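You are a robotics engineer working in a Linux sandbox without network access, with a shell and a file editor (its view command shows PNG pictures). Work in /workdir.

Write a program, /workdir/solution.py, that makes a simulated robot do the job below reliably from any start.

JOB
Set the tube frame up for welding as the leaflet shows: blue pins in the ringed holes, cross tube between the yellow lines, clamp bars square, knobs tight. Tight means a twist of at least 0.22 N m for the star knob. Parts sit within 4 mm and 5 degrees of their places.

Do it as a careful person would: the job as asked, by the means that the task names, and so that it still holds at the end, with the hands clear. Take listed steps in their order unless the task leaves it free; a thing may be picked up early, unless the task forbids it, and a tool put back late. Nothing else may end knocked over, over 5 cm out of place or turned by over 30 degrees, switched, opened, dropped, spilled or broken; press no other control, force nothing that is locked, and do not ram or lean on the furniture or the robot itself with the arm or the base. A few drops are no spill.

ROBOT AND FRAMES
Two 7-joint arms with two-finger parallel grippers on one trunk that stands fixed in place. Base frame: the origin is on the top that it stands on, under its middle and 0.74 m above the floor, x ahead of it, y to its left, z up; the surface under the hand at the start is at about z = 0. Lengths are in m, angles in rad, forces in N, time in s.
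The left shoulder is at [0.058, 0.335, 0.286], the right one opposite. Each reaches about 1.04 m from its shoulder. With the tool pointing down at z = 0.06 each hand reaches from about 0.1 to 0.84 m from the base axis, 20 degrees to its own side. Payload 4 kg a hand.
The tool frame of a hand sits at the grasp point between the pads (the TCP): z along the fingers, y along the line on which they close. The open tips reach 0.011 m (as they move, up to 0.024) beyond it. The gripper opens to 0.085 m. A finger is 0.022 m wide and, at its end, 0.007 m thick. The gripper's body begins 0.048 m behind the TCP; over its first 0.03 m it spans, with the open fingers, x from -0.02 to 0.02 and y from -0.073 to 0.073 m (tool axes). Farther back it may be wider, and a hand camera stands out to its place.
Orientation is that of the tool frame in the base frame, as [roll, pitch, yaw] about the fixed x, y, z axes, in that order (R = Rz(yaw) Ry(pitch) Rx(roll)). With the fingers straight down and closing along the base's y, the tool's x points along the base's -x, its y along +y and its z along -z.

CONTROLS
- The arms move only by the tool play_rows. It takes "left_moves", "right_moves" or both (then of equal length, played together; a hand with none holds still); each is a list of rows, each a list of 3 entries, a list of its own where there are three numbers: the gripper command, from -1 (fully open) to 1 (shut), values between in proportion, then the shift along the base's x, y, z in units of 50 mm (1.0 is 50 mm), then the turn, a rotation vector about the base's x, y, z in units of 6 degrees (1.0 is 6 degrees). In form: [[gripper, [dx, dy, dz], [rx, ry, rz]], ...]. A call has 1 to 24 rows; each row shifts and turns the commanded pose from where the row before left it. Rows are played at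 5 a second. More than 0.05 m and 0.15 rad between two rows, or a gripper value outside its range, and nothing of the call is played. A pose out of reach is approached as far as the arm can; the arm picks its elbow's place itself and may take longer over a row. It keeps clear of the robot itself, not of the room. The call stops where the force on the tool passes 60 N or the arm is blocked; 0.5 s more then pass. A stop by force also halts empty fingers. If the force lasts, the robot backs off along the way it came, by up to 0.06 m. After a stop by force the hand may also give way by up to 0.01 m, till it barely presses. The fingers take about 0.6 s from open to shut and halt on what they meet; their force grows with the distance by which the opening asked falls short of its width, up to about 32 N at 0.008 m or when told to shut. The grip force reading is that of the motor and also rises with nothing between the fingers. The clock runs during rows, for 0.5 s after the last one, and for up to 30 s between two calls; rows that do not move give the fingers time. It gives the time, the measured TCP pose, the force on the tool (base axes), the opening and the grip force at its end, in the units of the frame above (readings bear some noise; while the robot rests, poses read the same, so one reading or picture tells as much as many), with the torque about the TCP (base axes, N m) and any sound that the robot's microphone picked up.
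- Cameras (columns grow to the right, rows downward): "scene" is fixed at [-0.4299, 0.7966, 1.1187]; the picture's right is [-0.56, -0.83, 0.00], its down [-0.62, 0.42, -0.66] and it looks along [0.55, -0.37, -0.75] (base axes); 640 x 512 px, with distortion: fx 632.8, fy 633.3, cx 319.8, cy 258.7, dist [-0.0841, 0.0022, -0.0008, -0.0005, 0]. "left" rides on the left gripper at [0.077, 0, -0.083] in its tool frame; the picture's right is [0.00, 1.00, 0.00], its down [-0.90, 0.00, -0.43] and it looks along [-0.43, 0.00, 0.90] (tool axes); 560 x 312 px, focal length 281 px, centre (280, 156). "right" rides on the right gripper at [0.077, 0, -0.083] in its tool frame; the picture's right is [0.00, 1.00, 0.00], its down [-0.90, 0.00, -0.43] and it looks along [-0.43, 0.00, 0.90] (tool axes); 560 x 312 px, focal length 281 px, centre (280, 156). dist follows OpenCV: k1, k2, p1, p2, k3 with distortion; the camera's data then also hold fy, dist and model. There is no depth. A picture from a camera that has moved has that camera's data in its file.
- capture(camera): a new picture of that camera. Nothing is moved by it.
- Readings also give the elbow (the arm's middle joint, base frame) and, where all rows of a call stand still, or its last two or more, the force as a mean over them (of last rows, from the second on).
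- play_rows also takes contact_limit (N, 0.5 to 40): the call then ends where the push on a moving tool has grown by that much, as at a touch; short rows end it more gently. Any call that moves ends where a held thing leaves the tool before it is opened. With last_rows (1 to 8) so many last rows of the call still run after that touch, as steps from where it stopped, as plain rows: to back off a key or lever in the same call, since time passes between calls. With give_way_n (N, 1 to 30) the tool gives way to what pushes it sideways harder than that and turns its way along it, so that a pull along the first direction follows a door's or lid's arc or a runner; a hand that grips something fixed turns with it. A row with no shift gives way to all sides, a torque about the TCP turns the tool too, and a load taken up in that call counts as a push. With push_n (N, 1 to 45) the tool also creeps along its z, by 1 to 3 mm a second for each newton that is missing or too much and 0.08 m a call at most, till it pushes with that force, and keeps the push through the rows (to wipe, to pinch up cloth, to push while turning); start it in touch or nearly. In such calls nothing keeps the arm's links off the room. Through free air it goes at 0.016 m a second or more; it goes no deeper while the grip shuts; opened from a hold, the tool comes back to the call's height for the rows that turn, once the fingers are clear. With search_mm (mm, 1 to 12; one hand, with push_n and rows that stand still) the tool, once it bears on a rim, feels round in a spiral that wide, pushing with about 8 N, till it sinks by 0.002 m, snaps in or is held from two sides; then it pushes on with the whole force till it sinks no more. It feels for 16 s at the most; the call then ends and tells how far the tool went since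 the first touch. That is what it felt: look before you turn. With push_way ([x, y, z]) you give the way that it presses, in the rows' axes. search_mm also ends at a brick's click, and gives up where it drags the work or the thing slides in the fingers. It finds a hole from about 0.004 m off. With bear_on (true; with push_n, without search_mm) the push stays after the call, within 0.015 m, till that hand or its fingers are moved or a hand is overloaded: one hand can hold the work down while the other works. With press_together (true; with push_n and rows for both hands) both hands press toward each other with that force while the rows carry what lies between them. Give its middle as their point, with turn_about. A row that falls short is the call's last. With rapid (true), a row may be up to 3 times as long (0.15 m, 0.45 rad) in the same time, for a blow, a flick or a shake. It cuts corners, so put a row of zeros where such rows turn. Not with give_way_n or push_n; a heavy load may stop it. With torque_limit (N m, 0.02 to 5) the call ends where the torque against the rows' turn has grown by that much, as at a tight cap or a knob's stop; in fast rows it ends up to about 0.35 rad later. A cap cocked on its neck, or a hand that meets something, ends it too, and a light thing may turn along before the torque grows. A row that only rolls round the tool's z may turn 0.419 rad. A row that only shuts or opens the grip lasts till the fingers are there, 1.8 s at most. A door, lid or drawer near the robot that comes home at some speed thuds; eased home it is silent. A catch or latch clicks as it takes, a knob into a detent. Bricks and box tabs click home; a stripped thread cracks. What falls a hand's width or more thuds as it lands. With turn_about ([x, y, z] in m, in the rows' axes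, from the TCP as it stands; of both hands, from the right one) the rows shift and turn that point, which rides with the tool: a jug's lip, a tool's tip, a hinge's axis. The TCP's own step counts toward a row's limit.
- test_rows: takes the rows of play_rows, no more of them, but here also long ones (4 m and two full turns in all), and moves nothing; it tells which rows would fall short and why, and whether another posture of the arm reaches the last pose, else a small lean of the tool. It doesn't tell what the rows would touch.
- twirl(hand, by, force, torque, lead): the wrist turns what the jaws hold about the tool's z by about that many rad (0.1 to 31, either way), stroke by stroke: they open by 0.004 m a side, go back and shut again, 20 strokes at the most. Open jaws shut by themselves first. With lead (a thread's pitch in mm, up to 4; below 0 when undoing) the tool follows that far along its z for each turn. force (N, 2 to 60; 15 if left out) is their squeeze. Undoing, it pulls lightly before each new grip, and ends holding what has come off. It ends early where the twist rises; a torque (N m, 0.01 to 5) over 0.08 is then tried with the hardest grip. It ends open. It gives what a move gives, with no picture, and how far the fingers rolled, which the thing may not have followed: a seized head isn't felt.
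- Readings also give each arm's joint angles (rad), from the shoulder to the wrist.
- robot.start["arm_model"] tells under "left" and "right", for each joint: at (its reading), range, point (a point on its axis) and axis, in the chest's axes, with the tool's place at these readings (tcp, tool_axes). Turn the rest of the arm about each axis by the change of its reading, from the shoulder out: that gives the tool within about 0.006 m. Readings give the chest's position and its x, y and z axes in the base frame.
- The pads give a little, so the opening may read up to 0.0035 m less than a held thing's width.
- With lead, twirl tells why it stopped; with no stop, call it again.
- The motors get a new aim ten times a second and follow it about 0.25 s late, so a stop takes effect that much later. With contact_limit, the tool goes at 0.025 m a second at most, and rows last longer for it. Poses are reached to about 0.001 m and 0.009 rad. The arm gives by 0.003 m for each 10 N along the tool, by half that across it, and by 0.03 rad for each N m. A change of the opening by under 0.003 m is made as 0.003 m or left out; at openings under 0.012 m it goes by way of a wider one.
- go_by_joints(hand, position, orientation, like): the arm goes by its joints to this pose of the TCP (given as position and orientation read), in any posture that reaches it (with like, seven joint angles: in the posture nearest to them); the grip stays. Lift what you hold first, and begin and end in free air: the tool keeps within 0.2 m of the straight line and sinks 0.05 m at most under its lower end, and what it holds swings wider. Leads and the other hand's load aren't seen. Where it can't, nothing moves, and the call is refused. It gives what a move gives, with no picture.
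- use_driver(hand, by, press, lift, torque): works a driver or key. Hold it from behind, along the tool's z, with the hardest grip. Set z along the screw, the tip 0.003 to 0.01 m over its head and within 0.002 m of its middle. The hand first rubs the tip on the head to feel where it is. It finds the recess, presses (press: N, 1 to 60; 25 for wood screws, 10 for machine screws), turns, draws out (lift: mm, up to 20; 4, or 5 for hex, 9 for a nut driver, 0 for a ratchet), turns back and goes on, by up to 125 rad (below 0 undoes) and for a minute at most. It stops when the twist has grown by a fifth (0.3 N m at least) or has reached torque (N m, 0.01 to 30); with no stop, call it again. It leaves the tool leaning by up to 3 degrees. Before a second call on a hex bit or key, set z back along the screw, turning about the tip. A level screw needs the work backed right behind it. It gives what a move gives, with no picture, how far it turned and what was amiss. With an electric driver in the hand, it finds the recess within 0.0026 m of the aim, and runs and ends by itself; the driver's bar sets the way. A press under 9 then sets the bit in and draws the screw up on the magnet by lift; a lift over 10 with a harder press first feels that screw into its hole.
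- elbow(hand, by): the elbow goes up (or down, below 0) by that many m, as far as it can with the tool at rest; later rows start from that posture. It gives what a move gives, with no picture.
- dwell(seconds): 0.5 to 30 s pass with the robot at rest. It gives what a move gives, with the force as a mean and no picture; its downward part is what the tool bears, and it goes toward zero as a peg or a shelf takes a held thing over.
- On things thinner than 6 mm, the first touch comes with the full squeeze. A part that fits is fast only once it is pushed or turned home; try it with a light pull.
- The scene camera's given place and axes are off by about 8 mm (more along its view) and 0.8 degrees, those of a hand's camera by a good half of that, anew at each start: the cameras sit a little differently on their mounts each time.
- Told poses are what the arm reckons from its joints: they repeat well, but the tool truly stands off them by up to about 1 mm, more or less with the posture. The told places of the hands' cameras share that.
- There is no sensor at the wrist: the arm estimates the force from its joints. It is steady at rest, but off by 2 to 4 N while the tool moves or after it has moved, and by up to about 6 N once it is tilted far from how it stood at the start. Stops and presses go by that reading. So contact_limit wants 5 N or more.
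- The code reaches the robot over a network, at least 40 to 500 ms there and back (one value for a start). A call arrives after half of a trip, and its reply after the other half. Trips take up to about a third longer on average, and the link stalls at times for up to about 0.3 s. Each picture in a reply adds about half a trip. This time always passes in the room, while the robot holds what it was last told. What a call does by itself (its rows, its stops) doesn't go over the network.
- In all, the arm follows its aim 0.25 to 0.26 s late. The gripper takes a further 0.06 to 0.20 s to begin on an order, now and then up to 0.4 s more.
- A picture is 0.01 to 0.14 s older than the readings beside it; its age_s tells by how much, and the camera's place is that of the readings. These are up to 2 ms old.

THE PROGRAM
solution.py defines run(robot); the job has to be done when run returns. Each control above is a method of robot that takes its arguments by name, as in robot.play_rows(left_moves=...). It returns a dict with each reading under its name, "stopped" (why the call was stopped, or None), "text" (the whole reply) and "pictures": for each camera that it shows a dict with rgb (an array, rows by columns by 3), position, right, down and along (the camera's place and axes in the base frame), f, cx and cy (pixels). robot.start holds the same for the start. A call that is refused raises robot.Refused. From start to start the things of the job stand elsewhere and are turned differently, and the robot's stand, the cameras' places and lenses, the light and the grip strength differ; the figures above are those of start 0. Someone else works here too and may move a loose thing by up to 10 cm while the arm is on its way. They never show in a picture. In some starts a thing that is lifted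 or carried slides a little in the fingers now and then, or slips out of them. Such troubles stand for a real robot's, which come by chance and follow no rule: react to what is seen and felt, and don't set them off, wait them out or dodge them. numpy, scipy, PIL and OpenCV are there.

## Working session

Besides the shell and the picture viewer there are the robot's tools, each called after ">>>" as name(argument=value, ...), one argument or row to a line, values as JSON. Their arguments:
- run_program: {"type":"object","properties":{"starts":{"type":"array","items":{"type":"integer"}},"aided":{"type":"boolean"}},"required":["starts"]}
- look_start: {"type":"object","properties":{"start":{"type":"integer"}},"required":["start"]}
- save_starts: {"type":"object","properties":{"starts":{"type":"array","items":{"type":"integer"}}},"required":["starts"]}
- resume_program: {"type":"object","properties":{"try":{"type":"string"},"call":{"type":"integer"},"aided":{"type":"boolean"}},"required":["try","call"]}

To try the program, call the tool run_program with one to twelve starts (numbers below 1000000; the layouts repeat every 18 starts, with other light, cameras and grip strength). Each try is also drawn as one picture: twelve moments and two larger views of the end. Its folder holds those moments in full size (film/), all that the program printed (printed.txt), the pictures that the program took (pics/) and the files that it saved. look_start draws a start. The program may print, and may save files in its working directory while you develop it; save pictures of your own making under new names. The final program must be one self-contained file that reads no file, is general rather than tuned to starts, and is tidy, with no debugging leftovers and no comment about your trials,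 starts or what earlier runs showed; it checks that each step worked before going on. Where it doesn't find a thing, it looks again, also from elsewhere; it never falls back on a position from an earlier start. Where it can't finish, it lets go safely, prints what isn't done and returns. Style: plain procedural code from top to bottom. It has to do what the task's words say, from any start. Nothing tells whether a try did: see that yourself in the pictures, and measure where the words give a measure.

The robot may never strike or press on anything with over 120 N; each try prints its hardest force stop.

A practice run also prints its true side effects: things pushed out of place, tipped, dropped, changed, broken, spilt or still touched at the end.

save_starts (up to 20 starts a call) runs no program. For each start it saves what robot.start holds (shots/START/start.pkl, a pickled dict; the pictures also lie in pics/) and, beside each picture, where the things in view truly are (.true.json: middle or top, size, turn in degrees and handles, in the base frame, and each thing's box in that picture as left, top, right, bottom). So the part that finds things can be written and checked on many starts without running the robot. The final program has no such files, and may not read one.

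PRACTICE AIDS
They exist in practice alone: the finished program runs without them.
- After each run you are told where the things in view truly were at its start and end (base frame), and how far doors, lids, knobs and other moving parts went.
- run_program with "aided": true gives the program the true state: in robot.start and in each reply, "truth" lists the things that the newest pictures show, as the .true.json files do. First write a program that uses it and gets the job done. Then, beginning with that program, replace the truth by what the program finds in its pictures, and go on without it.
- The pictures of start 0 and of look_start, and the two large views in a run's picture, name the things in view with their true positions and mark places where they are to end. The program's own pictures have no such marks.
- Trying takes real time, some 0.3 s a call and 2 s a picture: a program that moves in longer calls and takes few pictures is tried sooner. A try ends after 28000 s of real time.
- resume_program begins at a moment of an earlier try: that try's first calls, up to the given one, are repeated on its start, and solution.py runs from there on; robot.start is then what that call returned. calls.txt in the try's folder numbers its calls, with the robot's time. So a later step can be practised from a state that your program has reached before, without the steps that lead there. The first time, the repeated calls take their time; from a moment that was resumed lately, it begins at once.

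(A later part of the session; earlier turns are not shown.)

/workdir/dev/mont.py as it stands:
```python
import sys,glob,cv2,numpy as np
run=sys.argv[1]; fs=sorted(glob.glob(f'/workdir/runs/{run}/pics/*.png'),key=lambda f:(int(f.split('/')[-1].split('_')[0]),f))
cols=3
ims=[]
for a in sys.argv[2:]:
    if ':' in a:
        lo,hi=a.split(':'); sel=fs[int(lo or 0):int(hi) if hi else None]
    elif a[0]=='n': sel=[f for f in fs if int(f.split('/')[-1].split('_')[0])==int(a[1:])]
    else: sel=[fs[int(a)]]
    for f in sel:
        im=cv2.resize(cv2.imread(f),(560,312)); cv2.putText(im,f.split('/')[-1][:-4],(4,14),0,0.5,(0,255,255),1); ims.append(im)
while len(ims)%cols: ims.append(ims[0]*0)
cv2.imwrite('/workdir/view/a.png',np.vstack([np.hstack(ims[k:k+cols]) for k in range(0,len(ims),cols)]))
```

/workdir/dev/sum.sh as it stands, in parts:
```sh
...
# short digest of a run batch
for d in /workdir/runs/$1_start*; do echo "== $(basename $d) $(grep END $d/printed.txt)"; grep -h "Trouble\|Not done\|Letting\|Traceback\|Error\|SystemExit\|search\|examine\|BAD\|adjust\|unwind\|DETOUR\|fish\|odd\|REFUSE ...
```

>>> run_program(
  starts=[100,101,102,103,104,105,106,107,108,109],
)

```text
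start 100: the program ran to its end; ended at 1166 s after 614 calls; force stops 0; side effects: none; picture: runs/018_start100/film.png
truly, at the start (base frame, m): stop pin middle [0.351, -0.19, 0.025], turned -108.0 degrees; stop pin middle [0.333, -0.245, 0.025], turned -108.0 degrees; stop pin middle [0.315, -0.301, 0.025], turned -108.0 degrees; stop pin middle [0.408, -0.209, 0.025], turned -108.0 degrees; stop pin middle [0.39, -0.264, 0.025], turned -108.0 degrees; stop pin middle [0.372, -0.319, 0.025], turned -108.0 degrees; long mitred tube middle [0.47, 0.44, 0.01], turned -11.0 degrees; short mitred tube middle [0.391, 0.312, 0.01], turned -81.0 degrees; clamp bar middle [0.329, -0.407, 0.005], turned -89.0 degrees; long mitred tube middle [0.507, 0.511, 0.01], turned -6.0 degrees; short mitred tube middle [0.505, 0.304, 0.01], turned -102.0 degrees; clamp bar middle [0.33, -0.479, 0.005], turned -104.0 degrees; cross tube middle [0.634, 0.281, 0.01], turned -79.0 degrees; star knob middle [0.524, -0.297, 0.012], turned -93.0 degrees; star knob middle [0.49, -0.385, 0.012], turned -107.0 degrees; leaflet middle [0.656, -0.029, 0.133], turned -101.0 degrees
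truly, at the end (base frame, m): stop pin middle [0.413, 0.175, 0.039], turned -75.0 degrees; stop pin middle [0.303, 0.149, 0.039], turned -53.0 degrees; stop pin middle [0.259, -0.046, 0.039], turned -119.0 degrees; stop pin middle [0.499, 0.104, 0.039], turned -76.0 degrees; stop pin middle [0.454, -0.092, 0.039], turned -97.0 degrees; stop pin middle [0.345, -0.118, 0.039], turned -121.0 degrees; long mitred tube middle [0.303, 0.046, 0.046], turned -103.0 degrees; short mitred tube middle [0.409, 0.153, 0.046], turned 167.0 degrees; clamp bar middle [0.363, -0.044, 0.061], turned -103.0 degrees; long mitred tube middle [0.455, 0.011, 0.046], turned 77.0 degrees; short mitred tube middle [0.351, -0.096, 0.046], turned -13.0 degrees; clamp bar middle [0.397, 0.102, 0.061], turned -103.0 degrees; cross tube middle [0.379, 0.029, 0.046], turned 167.0 degrees; star knob middle [0.396, 0.1, 0.078], turned -64.0 degrees; star knob middle [0.362, -0.046, 0.078], turned -79.0 degrees; oilstone case middle [0.218, -0.673, 0.023], turned -107.0 degrees
Trouble: the cross tube is no longer where it was.
Trouble: the cross tube is no longer where it was.
Trouble: the cross tube is no longer where it was.

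start 101: the program ran to its end; ended at 1204 s after 609 calls; force stops 0; side effects: none; picture: runs/018_start101/film.png
truly, at the start (base frame, m): stop pin middle [0.385, -0.074, 0.025], turned -79.0 degrees; stop pin middle [0.396, -0.131, 0.025], turned -79.0 degrees; stop pin middle [0.407, -0.188, 0.025], turned -79.0 degrees; stop pin middle [0.444, -0.063, 0.025], turned -79.0 degrees; stop pin middle [0.455, -0.12, 0.025], turned -79.0 degrees; stop pin middle [0.466, -0.176, 0.025], turned -79.0 degrees; long mitred tube middle [0.439, 0.596, 0.01], turned 8.0 degrees; short mitred tube middle [0.309, 0.454, 0.01], turned 120.0 degrees; clamp bar middle [0.289, -0.285, 0.005], turned -95.0 degrees; long mitred tube middle [0.263, 0.636, 0.01], turned -169.0 degrees; short mitred tube middle [0.401, 0.464, 0.01], turned -92.0 degrees; clamp bar middle [0.468, -0.343, 0.005], turned -71.0 degrees; cross tube middle [0.455, 0.48, 0.01], turned -85.0 degrees; star knob middle [0.578, -0.072, 0.012], turned -82.0 degrees; star knob middle [0.608, -0.155, 0.012], turned -111.0 degrees; beech pin block middle [0.426, -0.125, 0.011], turned -79.0 degrees
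truly, at the end (base frame, m): stop pin middle [0.36, 0.004, 0.039], turned -72.0 degrees; stop pin middle [0.324, 0.303, 0.039], turned -27.0 degrees; stop pin middle [0.43, 0.265, 0.039], turned -28.0 degrees; stop pin middle [0.454, 0.066, 0.039], turned -72.0 degrees; stop pin middle [0.23, 0.241, 0.039], turned -27.0 degrees; stop pin middle [0.254, 0.043, 0.039], turned -27.0 degrees; long mitred tube middle [0.264, 0.144, 0.046], turned -83.0 degrees; short mitred tube middle [0.357, 0.026, 0.046], turned 7.0 degrees; clamp bar middle [0.35, 0.079, 0.061], turned -83.0 degrees; long mitred tube middle [0.419, 0.163, 0.046], turned 97.0 degrees; short mitred tube middle [0.326, 0.281, 0.046], turned -173.0 degrees; clamp bar middle [0.334, 0.228, 0.061], turned 97.0 degrees; cross tube middle [0.341, 0.153, 0.046], turned 7.0 degrees; star knob middle [0.351, 0.078, 0.078], turned -86.0 degrees; star knob middle [0.333, 0.227, 0.078], turned -80.0 degrees; oilstone case middle [0.428, -0.561, 0.023], turned -87.0 degrees
Trouble: the cross tube was not gripped.

start 102: the program ran to its end; ended at 1155 s after 525 calls; force stops 0; side effects: none; picture: runs/018_start102/film.png
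truly, at the start (base frame, m): stop pin middle [0.424, -0.055, 0.025], turned -116.0 degrees; stop pin middle [0.399, -0.108, 0.025], turned -116.0 degrees; stop pin middle [0.374, -0.16, 0.025], turned -116.0 degrees; stop pin middle [0.478, -0.081, 0.025], turned -116.0 degrees; stop pin middle [0.453, -0.134, 0.025], turned -116.0 degrees; stop pin middle [0.428, -0.186, 0.025], turned -116.0 degrees; long mitred tube middle [0.556, 0.577, 0.01], turned -10.0 degrees; short mitred tube middle [0.49, 0.461, 0.01], turned -99.0 degrees; clamp bar middle [0.256, -0.235, 0.005], turned -107.0 degrees; long mitred tube middle [0.518, 0.68, 0.01], turned 4.0 degrees; short mitred tube middle [0.547, 0.452, 0.01], turned -103.0 degrees; clamp bar middle [0.339, -0.323, 0.005], turned -101.0 degrees; cross tube middle [0.674, 0.465, 0.01], turned -124.0 degrees; star knob middle [0.573, -0.112, 0.012], turned 31.0 degrees; star knob middle [0.557, -0.188, 0.012], turned -77.0 degrees; beech pin block middle [0.426, -0.121, 0.011], turned -116.0 degrees
truly, at the end (base frame, m): stop pin middle [0.33, 0.293, 0.039], turned -79.0 degrees; stop pin middle [0.299, 0.095, 0.039], turned -102.0 degrees; stop pin middle [0.437, 0.327, 0.039], turned -58.0 degrees; stop pin middle [0.528, 0.262, 0.039], turned -79.0 degrees; stop pin middle [0.497, 0.065, 0.039], turned -103.0 degrees; stop pin middle [0.391, 0.03, 0.039], turned -101.0 degrees; long mitred tube middle [0.337, 0.191, 0.046], turned -99.0 degrees; short mitred tube middle [0.434, 0.305, 0.046], turned 171.0 degrees; clamp bar middle [0.425, 0.253, 0.061], turned -98.0 degrees; long mitred tube middle [0.49, 0.167, 0.046], turned 81.0 degrees; short mitred tube middle [0.393, 0.053, 0.046], turned -9.0 degrees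; clamp bar middle [0.402, 0.105, 0.061], turned -99.0 degrees; cross tube middle [0.413, 0.179, 0.046], turned -9.0 degrees; star knob middle [0.426, 0.254, 0.078], turned 36.0 degrees; star knob middle [0.403, 0.103, 0.078], turned -58.0 degrees; oilstone case middle [0.302, -0.533, 0.023], turned -103.0 degrees
Trouble: the clamp bar was not gripped.

start 103: the program ran to its end; ended at 1161 s after 542 calls; force stops 0; side effects: none; picture: runs/018_start103/film.png
truly, at the start (base frame, m): stop pin middle [0.339, -0.066, 0.025], turned -112.0 degrees; stop pin middle [0.317, -0.119, 0.025], turned -112.0 degrees; stop pin middle [0.295, -0.173, 0.025], turned -112.0 degrees; stop pin middle [0.394, -0.089, 0.025], turned -112.0 degrees; stop pin middle [0.372, -0.142, 0.025], turned -112.0 degrees; stop pin middle [0.35, -0.196, 0.025], turned -112.0 degrees; long mitred tube middle [0.462, 0.574, 0.01], turned -7.0 degrees; short mitred tube middle [0.451, 0.43, 0.01], turned -128.0 degrees; clamp bar middle [0.251, -0.249, 0.005], turned -95.0 degrees; long mitred tube middle [0.539, 0.665, 0.01], turned -38.0 degrees; short mitred tube middle [0.543, 0.417, 0.01], turned -101.0 degrees; clamp bar middle [0.332, -0.366, 0.005], turned -87.0 degrees; cross tube middle [0.6, 0.416, 0.01], turned -99.0 degrees; star knob middle [0.568, -0.171, 0.012], turned 82.0 degrees; star knob middle [0.421, -0.296, 0.012], turned -127.0 degrees; beech pin block middle [0.344, -0.131, 0.011], turned -112.0 degrees
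truly, at the end (base frame, m): stop pin middle [0.352, 0.008, 0.039], turned -103.0 degrees; stop pin middle [0.265, 0.079, 0.039], turned -103.0 degrees; stop pin middle [0.505, 0.23, 0.039], turned -56.0 degrees; stop pin middle [0.309, 0.275, 0.039], turned -80.0 degrees; stop pin middle [0.419, 0.301, 0.039], turned -58.0 degrees; stop pin middle [0.461, 0.035, 0.039], turned -79.0 degrees; long mitred tube middle [0.461, 0.137, 0.046], turned 77.0 degrees; short mitred tube middle [0.412, 0.279, 0.046], turned 167.0 degrees; clamp bar middle [0.402, 0.228, 0.061], turned -103.0 degrees; long mitred tube middle [0.309, 0.171, 0.046], turned -103.0 degrees; short mitred tube middle [0.356, 0.03, 0.046], turned -12.0 degrees; clamp bar middle [0.368, 0.082, 0.061], turned -103.0 degrees; cross tube middle [0.386, 0.154, 0.046], turned 167.0 degrees; star knob middle [0.401, 0.229, 0.078], turned 95.0 degrees; star knob middle [0.368, 0.08, 0.078], turned -118.0 degrees; oilstone case middle [0.225, -0.548, 0.023], turned -107.0 degrees
Trouble: the clamp bar slipped out of the left hand.

start 104: the program ran to its end; ended at 1054 s after 531 calls; force stops 0; side effects: none; picture: runs/018_start104/film.png
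truly, at the start (base frame, m): stop pin middle [0.4, -0.115, 0.025], turned -85.0 degrees; stop pin middle [0.405, -0.173, 0.025], turned -85.0 degrees; stop pin middle [0.41, -0.231, 0.025], turned -85.0 degrees; stop pin middle [0.46, -0.11, 0.025], turned -85.0 degrees; stop pin middle [0.465, -0.168, 0.025], turned -85.0 degrees; stop pin middle [0.47, -0.226, 0.025], turned -85.0 degrees; long mitred tube middle [0.291, 0.564, 0.01], turned 4.0 degrees; short mitred tube middle [0.301, 0.447, 0.01], turned -77.0 degrees; clamp bar middle [0.27, -0.248, 0.005], turned -65.0 degrees; long mitred tube middle [0.362, 0.662, 0.01], turned -169.0 degrees; short mitred tube middle [0.38, 0.454, 0.01], turned -85.0 degrees; clamp bar middle [0.344, -0.411, 0.005], turned -94.0 degrees; cross tube middle [0.494, 0.452, 0.01], turned -100.0 degrees; star knob middle [0.524, -0.135, 0.012], turned -83.0 degrees; star knob middle [0.621, -0.159, 0.012], turned 97.0 degrees; leaflet middle [0.603, 0.157, 0.133], turned -85.0 degrees
truly, at the end (base frame, m): stop pin middle [0.325, 0.285, 0.039], turned -35.0 degrees; stop pin middle [0.353, -0.014, 0.039], turned -57.0 degrees; stop pin middle [0.248, 0.027, 0.039], turned -33.0 degrees; stop pin middle [0.43, 0.244, 0.039], turned -52.0 degrees; stop pin middle [0.23, 0.226, 0.039], turned -34.0 degrees; stop pin middle [0.448, 0.044, 0.039], turned -54.0 degrees; long mitred tube middle [0.262, 0.129, 0.046], turned -85.0 degrees; short mitred tube middle [0.326, 0.263, 0.046], turned -175.0 degrees; clamp bar middle [0.332, 0.211, 0.061], turned -85.0 degrees; long mitred tube middle [0.417, 0.143, 0.046], turned 95.0 degrees; short mitred tube middle [0.353, 0.008, 0.046], turned 5.0 degrees; clamp bar middle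 [0.346, 0.061, 0.061], turned -85.0 degrees; cross tube middle [0.338, 0.136, 0.046], turned -175.0 degrees; star knob middle [0.333, 0.209, 0.078], turned -60.0 degrees; star knob middle [0.345, 0.062, 0.078], turned 111.0 degrees; oilstone case middle [0.404, -0.582, 0.023], turned -89.0 degrees
Trouble: the fingers met something beside the knob.

start 105: the program ran to its end; ended at 1157 s after 532 calls; force stops 0; side effects: none; picture: runs/018_start105/film.png
truly, at the start (base frame, m): stop pin middle [0.413, -0.043, 0.025], turned -81.0 degrees; stop pin middle [0.422, -0.1, 0.025], turned -81.0 degrees; stop pin middle [0.431, -0.158, 0.025], turned -81.0 degrees; stop pin middle [0.472, -0.034, 0.025], turned -81.0 degrees; stop pin middle [0.481, -0.091, 0.025], turned -81.0 degrees; stop pin middle [0.49, -0.148, 0.025], turned -81.0 degrees; long mitred tube middle [0.288, 0.629, 0.01], turned 15.0 degrees; short mitred tube middle [0.295, 0.484, 0.01], turned -80.0 degrees; clamp bar middle [0.453, -0.242, 0.005], turned -76.0 degrees; long mitred tube middle [0.294, 0.731, 0.01], turned -156.0 degrees; short mitred tube middle [0.363, 0.499, 0.01], turned -61.0 degrees; clamp bar middle [0.405, -0.337, 0.005], turned -84.0 degrees; cross tube middle [0.431, 0.544, 0.01], turned -82.0 degrees; star knob middle [0.616, -0.022, 0.012], turned -83.0 degrees; star knob middle [0.554, -0.1, 0.012], turned -63.0 degrees; welding wire pack middle [0.525, 0.75, 0.025], turned -85.0 degrees
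truly, at the end (base frame, m): stop pin middle [0.446, 0.106, 0.039], turned -70.0 degrees; stop pin middle [0.304, 0.335, 0.039], turned -25.0 degrees; stop pin middle [0.356, 0.039, 0.039], turned -48.0 degrees; stop pin middle [0.411, 0.304, 0.039], turned -47.0 degrees; stop pin middle [0.249, 0.071, 0.039], turned -46.0 degrees; stop pin middle [0.214, 0.269, 0.039], turned -25.0 degrees; long mitred tube middle [0.253, 0.174, 0.046], turned -80.0 degrees; short mitred tube middle [0.308, 0.313, 0.046], turned -170.0 degrees; clamp bar middle [0.344, 0.113, 0.061], turned -80.0 degrees; long mitred tube middle [0.407, 0.201, 0.046], turned 100.0 degrees; short mitred tube middle [0.352, 0.062, 0.046], turned 10.0 degrees; clamp bar middle [0.316, 0.261, 0.061], turned 100.0 degrees; cross tube middle [0.329, 0.187, 0.046], turned 10.0 degrees; star knob middle [0.343, 0.112, 0.078], turned -74.0 degrees; star knob middle [0.318, 0.261, 0.078], turned -40.0 degrees; oilstone case middle [0.455, -0.521, 0.023], turned -84.0 degrees
Trouble: the cross tube was not gripped.

start 106: the program ran to its end; ended at 1150 s after 549 calls; force stops 0; side effects: none; picture: runs/018_start106/film.png
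truly, at the start (base frame, m): stop pin middle [0.392, -0.089, 0.025], turned -80.0 degrees; stop pin middle [0.402, -0.146, 0.025], turned -80.0 degrees; stop pin middle [0.413, -0.203, 0.025], turned -80.0 degrees; stop pin middle [0.451, -0.078, 0.025], turned -80.0 degrees; stop pin middle [0.461, -0.135, 0.025], turned -80.0 degrees; stop pin middle [0.472, -0.192, 0.025], turned -80.0 degrees; long mitred tube middle [0.327, 0.583, 0.01], turned 8.0 degrees; short mitred tube middle [0.307, 0.451, 0.01], turned -70.0 degrees; clamp bar middle [0.485, -0.272, 0.005], turned -75.0 degrees; long mitred tube middle [0.206, 0.693, 0.01], turned 179.0 degrees; short mitred tube middle [0.376, 0.446, 0.01], turned -85.0 degrees; clamp bar middle [0.383, -0.384, 0.005], turned -81.0 degrees; cross tube middle [0.525, 0.49, 0.01], turned -94.0 degrees; star knob middle [0.608, -0.094, 0.012], turned -69.0 degrees; star knob middle [0.63, -0.192, 0.012], turned -95.0 degrees; welding wire pack middle [0.552, 0.709, 0.025], turned -86.0 degrees
truly, at the end (base frame, m): stop pin middle [0.263, 0.036, 0.039], turned -48.0 degrees; stop pin middle [0.323, 0.298, 0.039], turned -26.0 degrees; stop pin middle [0.37, 0.001, 0.039], turned -47.0 degrees; stop pin middle [0.431, 0.264, 0.039], turned -47.0 degrees; stop pin middle [0.232, 0.234, 0.039], turned -26.0 degrees; stop pin middle [0.462, 0.067, 0.039], turned -47.0 degrees; long mitred tube middle [0.271, 0.137, 0.046], turned -81.0 degrees; short mitred tube middle [0.366, 0.024, 0.046], turned 9.0 degrees; clamp bar middle [0.359, 0.077, 0.061], turned -81.0 degrees; long mitred tube middle [0.424, 0.162, 0.046], turned 99.0 degrees; short mitred tube middle [0.325, 0.276, 0.046], turned -171.0 degrees; cross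 tube middle [0.346, 0.15, 0.046], turned -171.0 degrees; star knob middle [0.359, 0.075, 0.078], turned -61.0 degrees; oilstone case middle [0.459, -0.561, 0.023], turned -85.0 degrees; punch holder middle [0.238, -0.702, 0.008], turned 9.0 degrees; welding wire pack middle [0.552, 0.709, 0.025], turned -86.0 degrees

start 107: the program ran to its end; ended at 1357 s after 607 calls; force stops 0; side effects: none; picture: runs/018_start107/film.png
truly, at the start (base frame, m): stop pin middle [0.297, -0.1, 0.025], turned -67.0 degrees; stop pin middle [0.319, -0.153, 0.025], turned -67.0 degrees; stop pin middle [0.342, -0.207, 0.025], turned -67.0 degrees; stop pin middle [0.352, -0.077, 0.025], turned -67.0 degrees; stop pin middle [0.375, -0.13, 0.025], turned -67.0 degrees; stop pin middle [0.397, -0.183, 0.025], turned -67.0 degrees; long mitred tube middle [0.316, 0.639, 0.01], turned 17.0 degrees; short mitred tube middle [0.338, 0.457, 0.01], turned -62.0 degrees; clamp bar middle [0.291, -0.265, 0.005], turned -96.0 degrees; long mitred tube middle [0.465, 0.736, 0.01], turned 178.0 degrees; short mitred tube middle [0.458, 0.46, 0.01], turned -77.0 degrees; cross tube middle [0.54, 0.395, 0.01], turned -89.0 degrees; star knob middle [0.543, -0.105, 0.012], turned -78.0 degrees; star knob middle [0.517, -0.221, 0.012], turned -102.0 degrees; beech pin block middle [0.347, -0.142, 0.011], turned -67.0 degrees; leaflet middle [0.672, 0.165, 0.133], turned -97.0 degrees
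truly, at the end (base frame, m): stop pin middle [0.368, 0.315, 0.039], turned -6.0 degrees; stop pin middle [0.335, 0.016, 0.039], turned -51.0 degrees; stop pin middle [0.44, 0.054, 0.039], turned -40.0 degrees; stop pin middle [0.462, 0.253, 0.039], turned -17.0 degrees; stop pin middle [0.262, 0.276, 0.039], turned -28.0 degrees; stop pin middle [0.241, 0.077, 0.039], turned -29.0 degrees; long mitred tube middle [0.429, 0.157, 0.046], turned 84.0 degrees; short mitred tube middle [0.364, 0.292, 0.046], turned 174.0 degrees; clamp bar middle [0.36, 0.24, 0.061], turned -96.0 degrees; long mitred tube middle [0.274, 0.173, 0.046], turned -96.0 degrees; short mitred tube middle [0.338, 0.038, 0.046], turned -7.0 degrees; clamp bar middle [0.343, 0.09, 0.061], turned 84.0 degrees; cross tube middle [0.351, 0.165, 0.046], turned 174.0 degrees; star knob middle [0.344, 0.089, 0.078], turned -63.0 degrees; star knob middle [0.36, 0.238, 0.078], turned -68.0 degrees; oilstone case middle [0.273, -0.551, 0.023], turned -100.0 degrees
Trouble: there is no clear way for the left hand.
Trouble: the cross tube is no longer where it was.

start 108: the program ran to its end; ended at 1339 s after 652 calls; force stops 0; side effects: none; picture: runs/018_start108/film.png
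truly, at the start (base frame, m): stop pin middle [0.398, -0.046, 0.025], turned -90.0 degrees; stop pin middle [0.399, -0.104, 0.025], turned -90.0 degrees; stop pin middle [0.399, -0.162, 0.025], turned -90.0 degrees; stop pin middle [0.458, -0.045, 0.025], turned -90.0 degrees; stop pin middle [0.459, -0.103, 0.025], turned -90.0 degrees; stop pin middle [0.459, -0.161, 0.025], turned -90.0 degrees; long mitred tube middle [0.312, 0.617, 0.01], turned 18.0 degrees; short mitred tube middle [0.268, 0.474, 0.01], turned -99.0 degrees; clamp bar middle [0.455, -0.232, 0.005], turned -83.0 degrees; long mitred tube middle [0.301, 0.681, 0.01], turned 14.0 degrees; short mitred tube middle [0.351, 0.477, 0.01], turned -74.0 degrees; clamp bar middle [0.454, -0.322, 0.005], turned -65.0 degrees; cross tube middle [0.41, 0.486, 0.01], turned -85.0 degrees; star knob middle [0.678, 0.051, 0.012], turned -175.0 degrees; star knob middle [0.551, -0.11, 0.012], turned 112.0 degrees; leaflet middle [0.577, 0.331, 0.133], turned -78.0 degrees
truly, at the end (base frame, m): stop pin middle [0.445, 0.103, 0.039], turned -77.0 degrees; stop pin middle [0.358, 0.032, 0.039], turned -76.0 degrees; stop pin middle [0.296, 0.327, 0.039], turned -33.0 degrees; stop pin middle [0.404, 0.298, 0.039], turned -48.0 degrees; stop pin middle [0.249, 0.062, 0.039], turned -55.0 degrees; long mitred tube middle [0.25, 0.163, 0.046], turned -78.0 degrees; short mitred tube middle [0.354, 0.055, 0.046], turned 12.0 degrees; clamp bar middle [0.31, 0.253, 0.061], turned 101.0 degrees; long mitred tube middle [0.403, 0.195, 0.046], turned 102.0 degrees; short mitred tube middle [0.299, 0.304, 0.046], turned -168.0 degrees; clamp bar middle [0.341, 0.107, 0.061], turned -78.0 degrees; cross tube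 middle [0.325, 0.18, 0.046], turned -168.0 degrees; star knob middle [0.342, 0.108, 0.078], turned 71.0 degrees; star knob middle [0.31, 0.254, 0.078], turned 137.0 degrees; punch holder middle [0.261, -0.677, 0.008], turned 12.0 degrees; oilstone case middle [0.474, -0.525, 0.023], turned -82.0 degrees

start 109: the program ran to its end; ended at 1183 s after 528 calls; force stops 0; side effects: none; picture: runs/018_start109/film.png
truly, at the start (base frame, m): stop pin middle [0.394, -0.104, 0.025], turned -109.0 degrees; stop pin middle [0.375, -0.158, 0.025], turned -109.0 degrees; stop pin middle [0.355, -0.213, 0.025], turned -109.0 degrees; stop pin middle [0.45, -0.124, 0.025], turned -109.0 degrees; stop pin middle [0.431, -0.178, 0.025], turned -109.0 degrees; stop pin middle [0.412, -0.233, 0.025], turned -109.0 degrees; long mitred tube middle [0.499, 0.549, 0.01], turned -12.0 degrees; short mitred tube middle [0.387, 0.427, 0.01], turned -88.0 degrees; clamp bar middle [0.218, -0.225, 0.005], turned -76.0 degrees; long mitred tube middle [0.545, 0.653, 0.01], turned -11.0 degrees; short mitred tube middle [0.52, 0.41, 0.01], turned -83.0 degrees; clamp bar middle [0.301, -0.38, 0.005], turned -92.0 degrees; cross tube middle [0.596, 0.4, 0.01], turned -110.0 degrees; star knob middle [0.54, -0.164, 0.012], turned -94.0 degrees; star knob middle [0.554, -0.246, 0.012], turned -93.0 degrees; beech pin block middle [0.403, -0.168, 0.011], turned -109.0 degrees
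truly, at the end (base frame, m): stop pin middle [0.303, 0.259, 0.039], turned -77.0 degrees; stop pin middle [0.412, 0.287, 0.039], turned -52.0 degrees; stop pin middle [0.261, 0.064, 0.039], turned -98.0 degrees; stop pin middle [0.499, 0.217, 0.039], turned -76.0 degrees; stop pin middle [0.457, 0.021, 0.039], turned -99.0 degrees; stop pin middle [0.348, -0.007, 0.039], turned -95.0 degrees; long mitred tube middle [0.455, 0.123, 0.046], turned 78.0 degrees; short mitred tube middle [0.404, 0.265, 0.046], turned 168.0 degrees; clamp bar middle [0.396, 0.213, 0.061], turned -102.0 degrees; long mitred tube middle [0.304, 0.156, 0.046], turned -102.0 degrees; short mitred tube middle [0.352, 0.015, 0.046], turned -12.0 degrees; clamp bar middle [0.364, 0.067, 0.061], turned -102.0 degrees; cross tube middle [0.38, 0.14, 0.046], turned 167.0 degrees; star knob middle [0.363, 0.066, 0.078], turned -138.0 degrees; star knob middle [0.396, 0.212, 0.078], turned -68.0 degrees; oilstone case middle [0.227, -0.564, 0.023], turned -106.0 degrees
Trouble: the short tube slipped out of the left hand.
```

```bash
cd /workdir && mkdir -p good && cp solution.py good/solution_018.py && cp -r src good/src_018 && python dev/mont.py 018_start106 -3: && cp view/a.png view/b.png && python dev/mont.py 018_start108 -3: && python -c "
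import cv2,numpy as np
cv2.imwrite('view/a.png',np.vstack([cv2.imread('view/b.png'),cv2.imread('view/a.png')]))"
```

```text
(no output)
```

View /workdir/view/a.png

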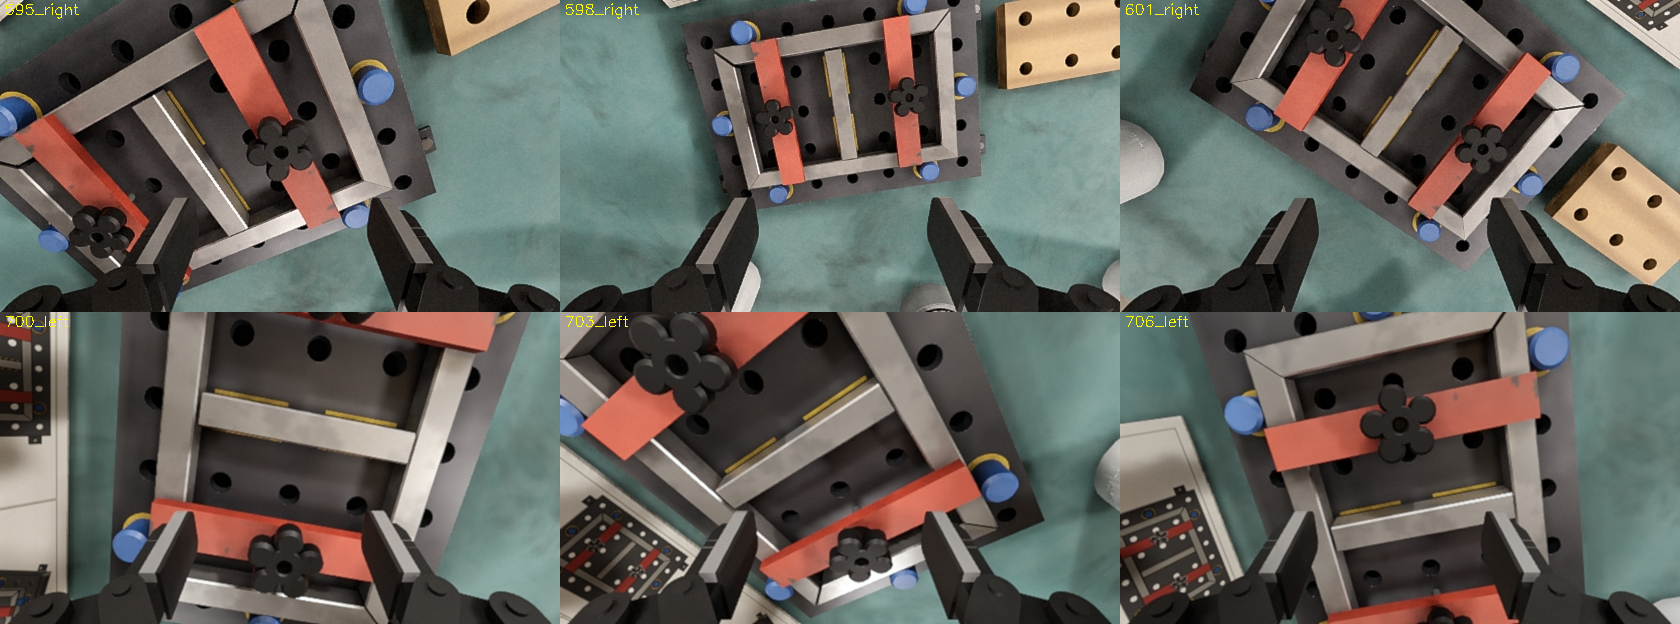

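```bash
cd /workdir && for s in 46 55 50; do echo "== $s"; grep -h "Trouble\|Not done\|Traceback\|Error\|SystemExit\|search\|examine\|BAD\|adjust\|DETOUR\|fish\|odd\|DROP\|   ->" runs/017_start$s/printed.txt | sed 's/ pick \[.*\] play/ play/' | cut -c1-170 | head -48; done
```

```text
== 46
DROP mode B
[268 396s p44]   check BAD [1.2 0.1 0.1 7.2] long tube at [0.454  0.0142 0.0461] yaw -102.4 up 1.000 q1.00 s0.97 sure | err [-1.   1.2  0.1] mm tilt 0 yaw 77.0
[268 396s p44]   adjust
[325 479s p51]   check BAD [0.7 0.3 0.  1.5] long tube at [0.3025 0.0481 0.046 ] yaw 77.3 up 1.000 q0.96 s0.97 sure | err [-0.5  1.1  0. ] mm tilt 0 yaw -103.0
[325 479s p51]   adjust
[438 653s p63] examine clamp bar at [ 0.3299 -0.4065  0.005 ] yaw 0.7 up 1.000 q0.87 s1.00 | err [0.9 0.5 0. ] mm tilt 0 yaw -89.0
[444 660s p65]    -> clamp bar at [ 0.3306 -0.4789  0.005 ] yaw -13.9 up 1.000 q0.97 s1.00 sure | err [0.6 0.1 0. ] mm tilt 0 yaw -104.0
[444 660s p65]    -> clamp bar at [ 0.3296 -0.4049  0.005 ] yaw 1.3 up 1.000 q0.92 s1.00 sure | err [ 0.6  2.1 -0. ] mm tilt 0 yaw -89.0
Trouble: the clamp bar slipped out of the right hand.
[467 695s p68] search clamp bar
[510 759s p74] DROP clamp bar at [ 0.377  -0.2714  0.0982] yaw 175.4 up 1.000 q0.00 s0.00 | err [ 0.  -0.4  0.2] mm tilt 0 yaw -94.0
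Trouble: the clamp bar slipped out of the right hand.
[514 764s p74] search clamp bar
[568 833s p86]   check BAD [0.  1.3 0.  1.5] cross tube at [0.3789 0.0276 0.046 ] yaw -13.1 up 1.000 q0.58 s0.70 | err [-0.1 -0.4  0. ] mm tilt 0 yaw 167.0
[571 836s p87] examine cross tube at [0.3789 0.0276 0.046 ] yaw -13.1 up 1.000 q0.58 s0.70 | err [-0.1 -0.4  0. ] mm tilt 0 yaw 167.0
[577 843s p89]    -> cross tube at [0.3772 0.0286 0.046 ] yaw -12.8 up 1.000 q0.87 s0.55 sure | err [-1.8  0.6  0. ] mm tilt 0 yaw 167.0
[589 862s p90] DROP knob at [ 0.4689 -0.1668  0.1066] yaw 68.4 up 1.000 q0.00 s0.00 | err [-0.1  1.2 -0.4] mm tilt 0 yaw -76.0
Trouble: the knob slipped out of the right hand.
[593 867s p90] search knob
[599 875s p92] odd None 2
[599 875s p92] odd None 0
[615 895s p96] examine knob at [ 0.5351 -0.0562  0.012 ] yaw 77.3 up 1.000 q0.96 s1.00 | err [ 0.1 -1.2 -0. ] mm tilt 2 yaw 78.0
[624 928s p98]    -> knob at [ 0.4911 -0.3831  0.012 ] yaw 37.1 up 1.000 q1.00 s1.00 sure | err [ 1.1  1.9 -0. ] mm tilt 0 yaw -107.0
[624 928s p98]    -> knob at [ 0.5348 -0.0561  0.012 ] yaw 78.2 up 1.000 q0.93 s1.00 sure | err [-0.2 -1.1 -0. ] mm tilt 2 yaw 78.0
[669 1174s p102] DROP knob at [ 0.4918 -0.3534  0.0872] yaw -31.9 up 1.000 q0.00 s0.00 | err [-0.2  1.6  0.2] mm tilt 0 yaw -103.0
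Trouble: the knob slipped out of the right hand.
[673 1179s p102] search knob
[680 1188s p104] examine knob at [ 0.5627 -0.3198  0.0032] yaw 30.2 up 0.966 q0.87 s1.00 | err [-2.3  1.2 -8.8] mm tilt 180 yaw -42.0
[690 1201s p106]    -> knob at [ 0.5637 -0.3197  0.012 ] yaw 174.1 up -1.000 q1.00 s1.00 sure | err [-1.3  1.3 -0. ] mm tilt 180 yaw -42.0
[704 1227s p110] MOVE knob [0.075 0.   ] right cost 2.07 play 0.016 DETOUR cpu 7.1
Trouble: the knob was not gripped.
[724 1269s p111] examine knob at [ 0.5645 -0.3184  0.012 ] yaw 174.0 up -1.000 q1.00 s1.00 | err [-5.5 -0.4 -0. ] mm tilt 180 yaw -28.0
[733 1283s p113]    -> knob at [ 0.5686 -0.3174  0.012 ] yaw -172.0 up -1.000 q1.00 s1.00 sure | err [-1.4  0.6 -0. ] mm tilt 180 yaw -28.0
[733 1283s p113] MOVE knob [0.075 0.   ] right cost 2.28 play 0.016 DETOUR cpu 7.1
Trouble: the knob was not gripped.
[751 1317s p114] examine knob at [ 0.5691 -0.3166  0.012 ] yaw -171.6 up -1.000 q1.00 s1.00 | err [-3.9 -2.6 -0. ] mm tilt 180 yaw -40.0
[759 1328s p116]    -> knob at [ 0.5718 -0.3137  0.012 ] yaw 176.3 up -1.000 q0.99 s1.00 sure | err [-1.2  0.3 -0. ] mm tilt 180 yaw -40.0
[759 1328s p116] MOVE knob [0.075 0.   ] right cost 1.92 play 0.016 DETOUR cpu 7.3
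Trouble: the knob was not gripped.
[771 1356s p117] examine knob at [ 0.5723 -0.3134  0.012 ] yaw 175.5 up -1.000 q0.99 s1.00 | err [-6.7  3.6 -0. ] mm tilt 180 yaw -21.0
[779 1369s p119]    -> knob at [ 0.5781 -0.3167  0.012 ] yaw -165.2 up -1.000 q0.99 s1.00 sure | err [-0.9  0.3 -0. ] mm tilt 180 yaw -21.0
[779 1369s p119] MOVE knob [0.075 0.   ] left cost 2.51 play 0.016 DETOUR cpu 7.7
Trouble: the knob was not gripped.
[800 1412s p120] examine knob at [ 0.5781 -0.3138  0.012 ] yaw -164.9 up -1.000 q0.99 s1.00 | err [-2.9  8.2 -0. ] mm tilt 180 yaw -20.0
[810 1428s p122]    -> knob at [ 0.58   -0.3187  0.012 ] yaw -164.5 up -1.000 q0.94 s1.00 sure | err [-1.   3.3 -0. ] mm tilt 180 yaw -20.0
[810 1428s p122] MOVE knob [0.075 0.   ] left cost 3.95 play 0.016 DETOUR cpu 21.9
Trouble: the knob was not gripped.
[824 1468s p123] examine knob at [ 0.5798 -0.319   0.012 ] yaw -164.5 up -1.000 q0.94 s1.00 | err [-5.2  7.  -0. ] mm tilt 180 yaw -11.0
== 55
DROP mode B
[364 525s p57] examine clamp bar at [ 0.2178 -0.2237  0.005 ] yaw -166.0 up 1.000 q0.84 s1.00 | err [-0.2  1.3  0. ] mm tilt 0 yaw -76.0
[372 537s p59]    -> clamp bar at [ 0.3012 -0.3793  0.005 ] yaw 178.0 up 1.000 q0.81 s1.00 | err [0.2 0.7 0. ] mm tilt 0 yaw -92.0
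[372 537s p59]    -> clamp bar at [ 0.2187 -0.2257  0.005 ] yaw -166.0 up 1.000 q0.99 s1.00 sure | err [ 0.7 -0.7  0. ] mm tilt 0 yaw -76.0
[372 537s p59] examine clamp bar at [ 0.3012 -0.3793  0.005 ] yaw 178.0 up 1.000 q0.81 s1.00 | err [0.2 0.7 0. ] mm tilt 0 yaw -92.0
[381 550s p61]    -> clamp bar at [ 0.2187 -0.2257  0.005 ] yaw -166.0 up 1.000 q0.99 s1.00 sure | err [ 0.7 -0.7  0. ] mm tilt 0 yaw -76.0
[381 550s p61]    -> clamp bar at [ 0.3017 -0.3798  0.005 ] yaw 178.1 up 1.000 q1.00 s1.00 sure | err [0.7 0.2 0. ] mm tilt 0 yaw -92.0
[428 619s p67] DROP clamp bar at [ 0.3897 -0.1054  0.1122] yaw 171.4 up 1.000 q0.00 s0.00 | err [-1.3 -0.4  0.2] mm tilt 0 yaw -99.0
Trouble: the clamp bar slipped out of the right hand.
[432 624s p67] search clamp bar
[457 654s p75]   check BAD [0.2 1.8 0.  6.5] clamp bar at [0.3952 0.2144 0.061 ] yaw -12.6 up 1.000 q0.57 s1.00 | err [0.2 0.4 0. ] mm tilt 0 yaw -103.0
[457 654s p75] examine clamp bar at [0.3952 0.2144 0.061 ] yaw -12.6 up 1.000 q0.57 s1.00 | err [0.2 0.4 0. ] mm tilt 0 yaw -103.0
[464 660s p77]    -> clamp bar at [ 0.3908 -0.0947  0.027 ] yaw -8.7 up 1.000 q0.98 s1.00 sure | err [-0.2 -0.7  0. ] mm tilt 0 yaw -99.0
[464 660s p77]    -> clamp bar at [0.3945 0.2139 0.061 ] yaw -12.4 up 1.000 q0.74 s0.87 sure | err [-0.5 -0.1  0. ] mm tilt 0 yaw -103.0
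[485 691s p80] examine knob at [ 0.5519 -0.2453  0.012 ] yaw 50.1 up 1.000 q0.88 s1.00 | err [-2.1  0.7 -0. ] mm tilt 0 yaw -93.0
[494 704s p82]    -> knob at [ 0.5388 -0.1633  0.012 ] yaw 48.1 up 1.000 q0.90 s1.00 sure | err [-1.2  0.7 -0. ] mm tilt 0 yaw -94.0
[494 704s p82]    -> knob at [ 0.553  -0.2443  0.012 ] yaw 50.8 up 1.000 q1.00 s1.00 sure | err [-1.   1.7 -0. ] mm tilt 0 yaw -93.0
[510 723s p86]   check BAD [0.3 1.2 0.  3.2] clamp bar at [0.3945 0.2139 0.061 ] yaw -12.4 up 1.000 q0.58 s0.92 | err [-0.5 -0.1  0. ] mm tilt 0 yaw -103.0
[510 723s p86] examine clamp bar at [0.3945 0.2139 0.061 ] yaw -12.4 up 1.000 q0.58 s0.92 | err [-0.5 -0.1  0. ] mm tilt 0 yaw -103.0
[516 727s p88]    -> clamp bar at [0.3941 0.2144 0.061 ] yaw -12.0 up 1.000 q0.73 s0.92 sure | err [-0.9  0.4  0. ] mm tilt 0 yaw -103.0
[529 748s p89] DROP knob at [ 0.4694 -0.0354  0.1101] yaw -78.2 up 1.000 q0.00 s0.00 | err [-1.6  1.6  0.1] mm tilt 0 yaw -78.0
Trouble: the knob slipped out of the right hand.
[533 753s p89] search knob
[546 768s p93]   check BAD [0.9 1.6 0.  5. ] clamp bar at [0.3941 0.2144 0.061 ] yaw -12.0 up 1.000 q0.60 s1.00 | err [-0.9  0.4  0. ] mm tilt 0 yaw -103.0
[549 770s p94] odd None 2
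[549 770s p94] odd None 0
[562 787s p98] examine knob at [ 0.4989 -0.0719  0.012 ] yaw 106.4 up -1.000 q0.91 s1.00 | err [11.9  5.1 -7. ] mm tilt 158 yaw -140.0
[568 819s p100]    -> knob at [ 0.553  -0.2443  0.012 ] yaw 50.8 up 1.000 q1.00 s1.00 sure | err [-1.   1.7 -0. ] mm tilt 0 yaw -93.0
[568 819s p100]    -> knob at [ 0.4995 -0.0719  0.012 ] yaw 106.6 up -1.000 q0.94 s1.00 sure | err [12.5  5.1 -7. ] mm tilt 158 yaw -140.0
[568 819s p100] examine clamp bar at [0.3941 0.2144 0.061 ] yaw -12.0 up 1.000 q0.60 s1.00 | err [-0.9  0.4  0. ] mm tilt 0 yaw -103.0
[574 826s p102]    -> clamp bar at [0.3937 0.2141 0.061 ] yaw 168.0 up 1.000 q0.73 s1.00 sure | err [-1.3  0.1  0. ] mm tilt 0 yaw -103.0
[607 1069s p105] MOVE knob [0.075 0.   ] right cost 1.95 play 0.016 DETOUR cpu 8.5
Trouble: the knob was not gripped.
[619 1096s p106] examine knob at [ 0.4996 -0.0694  0.012 ] yaw 107.5 up -1.000 q0.94 s1.00 | err [ 0.6 -1.4 -0. ] mm tilt 180 yaw -124.0
[627 1107s p108]    -> knob at [ 0.4984 -0.0674  0.012 ] yaw 92.4 up -1.000 q0.98 s1.00 sure | err [-0.6  0.6 -0. ] mm tilt 180 yaw -124.0
[627 1107s p108] MOVE knob [0.075 0.   ] right cost 2.30 play 0.016 DETOUR cpu 11.5
Trouble: the knob was not gripped.
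[640 1138s p109] examine knob at [ 0.4976 -0.0652  0.012 ] yaw 91.7 up -1.000 q0.98 s1.00 | err [-0.4 -1.2 -0. ] mm tilt 180 yaw -106.0
[649 1151s p111]    -> knob at [ 0.4977 -0.0627  0.012 ] yaw 109.9 up -1.000 q0.95 s1.00 sure | err [-0.3  1.3 -0. ] mm tilt 180 yaw -106.0
[649 1151s p111] MOVE knob [0.075 0.   ] right cost 2.65 play 0.016 DETOUR cpu 9.8
Trouble: the knob was not gripped.
[664 1182s p112] examine knob at [ 0.4977 -0.062   0.012 ] yaw 110.4 up -1.000 q0.95 s1.00 | err [-0.3 -1.  -0. ] mm tilt 180 yaw -106.0
[670 1186s p114]    -> knob at [ 0.494  -0.0618  0.012 ] yaw 109.4 up -1.000 q0.93 s1.00 sure | err [-4.  -0.8 -0. ] mm tilt 180 yaw -106.0
[670 1186s p114] MOVE knob [0.075 0.   ] right cost 2.44 play 0.016 DETOUR cpu 11.0
Trouble: the knob was not gripped.
[684 1221s p115] examine knob at [ 0.4924 -0.0599  0.012 ] yaw 109.4 up -1.000 q0.93 s1.00 | err [-0.6 -1.9 -0. ] mm tilt 180 yaw -89.0
[693 1234s p117]    -> knob at [ 0.4916 -0.0566  0.012 ] yaw 126.6 up -1.000 q0.97 s1.00 sure | err [-1.4  1.4  0. ] mm tilt 180 yaw -89.0
[693 1234s p117] MOVE knob [0.075 0.   ] right cost 3.12 play 0.016 DETOUR cpu 10.5
== 50
DROP mode B
Trouble: the pin slipped out of the right hand.
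[147 242s p28] search pin
[284 462s p46]   check BAD [1.3 0.6 0.1 3.1] long tube at [0.4173 0.144  0.0461] yaw -84.7 up 1.000 q0.97 s0.95 sure | err [ 0.3 -0.   0.1] mm tilt 0 yaw 95.0
[284 462s p46]   adjust
[302 490s p49]   check BAD [0.8 0.8 0.1 2.8] long tube at [0.4175 0.1435 0.0461] yaw -84.7 up 1.000 q0.98 s0.95 sure | err [ 0.5 -0.5  0.1] mm tilt 0 yaw 95.0
[302 490s p49]   adjust
Trouble: the long tube slipped out of the left hand.
[335 541s p53] search long tube
[341 549s p55] examine long tube at [0.292  0.5432 0.01  ] yaw -175.7 up 1.000 q0.70 s0.98 | err [-2.   0.2 -0. ] mm tilt 90 yaw 4.0
[347 556s p57]    -> long tube at [0.2941 0.5437 0.01  ] yaw -175.7 up 0.000 q0.92 s0.98 sure | err [ 0.1  0.7 -0. ] mm tilt 90 yaw 4.0
[347 556s p57] MOVE long tube (0, -0.0775) left cost 4.30 play 0.016 DETOUR cpu 0.2
[365 588s p59] examine long tube at [0.1082 0.4762 0.0135] yaw -174.9 up 0.794 q0.00 s0.00 | err [-0.8 -9.8  3.5] mm tilt 0 yaw 5.0
[373 602s p61]    -> long tube at [0.109  0.4866 0.01  ] yaw -175.4 up 1.000 q0.98 s1.00 sure | err [-0.   0.6 -0. ] mm tilt 0 yaw 5.0
[396 644s p65]   check BAD [1.5 1.1 0.  1.4] long tube at [0.2633 0.1304 0.046 ] yaw 95.2 up 1.000 q1.00 s0.97 sure | err [ 0.3  0.4 -0. ] mm tilt 0 yaw -85.0
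[396 644s p65]   adjust
Trouble: the short tube was not gripped.
[428 695s p69] examine short tube at [0.3798 0.4524 0.01  ] yaw 94.9 up 1.000 q1.00 s0.98 | err [78.8  5.4  0. ] mm tilt 0 yaw -77.0
[434 702s p71]    -> short tube at [0.3004 0.4482 0.01  ] yaw 102.8 up 1.000 q1.00 s1.00 sure | err [-0.6  1.2 -0. ] mm tilt 0 yaw -77.0
[434 702s p71]    -> short tube at [0.4137 0.5241 0.01  ] yaw 95.0 up 1.000 q0.99 s1.00 sure | err [-0.3  0.1  0. ] mm tilt 0 yaw -85.0
[523 857s p84]   check BAD [0.5 1.4 0.  3. ] cross tube at [0.3392 0.1343 0.046 ] yaw 4.9 up 1.000 q0.55 s0.70 | err [ 0.2 -0.7  0. ] mm tilt 0 yaw -175.0
[523 857s p84] examine cross tube at [0.3392 0.1343 0.046 ] yaw 4.9 up 1.000 q0.55 s0.70 | err [ 0.2 -0.7  0. ] mm tilt 0 yaw -175.0
[529 865s p86]    -> cross tube at [0.3391 0.1355 0.046 ] yaw 5.1 up 1.000 q1.00 s0.55 sure | err [0.1 0.5 0. ] mm tilt 0 yaw -175.0
[546 894s p87] DROP clamp bar at [ 0.3362 -0.189   0.0852] yaw 21.6 up 1.000 q0.00 s0.00 | err [1.2 0.  0.2] mm tilt 0 yaw -68.0
Trouble: the clamp bar slipped out of the left hand.
[550 900s p87] search clamp bar
[558 911s p89] examine clamp bar at [ 0.3386 -0.1761  0.0192] yaw 25.1 up 0.982 q0.98 s1.00 | err [0.6 0.9 0.2] mm tilt 10 yaw -65.0
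[566 922s p91]    -> clamp bar at [ 0.3455 -0.4117  0.005 ] yaw 176.1 up 1.000 q1.00 s1.00 sure | err [ 1.5 -0.7  0. ] mm tilt 0 yaw -94.0
[566 922s p91]    -> clamp bar at [ 0.3385 -0.1762  0.019 ] yaw 25.0 up 0.986 q1.00 s1.00 sure | err [0.5 0.8 0. ] mm tilt 10 yaw -65.0
[610 1000s p98] DROP clamp bar at [ 0.419  -0.1607  0.1071] yaw -178.7 up 1.000 q0.00 s0.00 | err [0.  0.3 0.1] mm tilt 0 yaw -89.0
Trouble: the clamp bar slipped out of the right hand.
[614 1005s p98] search clamp bar
Trouble: the knob is no longer where it was.
[678 1113s p108] search knob
[816 1439s p142] examine knob at [ 0.7029 -0.0487  0.0142] yaw 102.8 up -0.302 q0.78 s0.71 | err [124.9  -6.7  -4.8] mm tilt 53 yaw 46.0
[819 1475s p142]    -> knob at [ 0.6213 -0.1608  0.012 ] yaw 25.1 up 1.000 q0.99 s1.00 sure | err [ 0.3 -1.8 -0. ] mm tilt 0 yaw 97.0
[905 1670s p159] examine knob at [-0.0702 -0.2511  0.0208] yaw -106.6 up -0.000 q0.70 s1.00 | err [-648.2 -209.1    1.8] mm tilt 53 yaw 46.0
[921 1732s p161]    -> knob at [ 0.6213 -0.1608  0.012 ] yaw 25.1 up 1.000 q0.99 s1.00 sure | err [ 0.3 -1.8 -0. ] mm tilt 0 yaw 97.0
[951 1999s p164] search knob
[960 2010s p167] odd None 2
[960 2010s p167] odd None 0
Trouble: no knob was found.
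[1178 2516s p215] search knob
[1189 2532s p218] odd None 2
[1189 2532s p218] odd None 0
Trouble: no knob was found.
[1429 3085s p270] search knob
[1452 3120s p275] odd None 2
```

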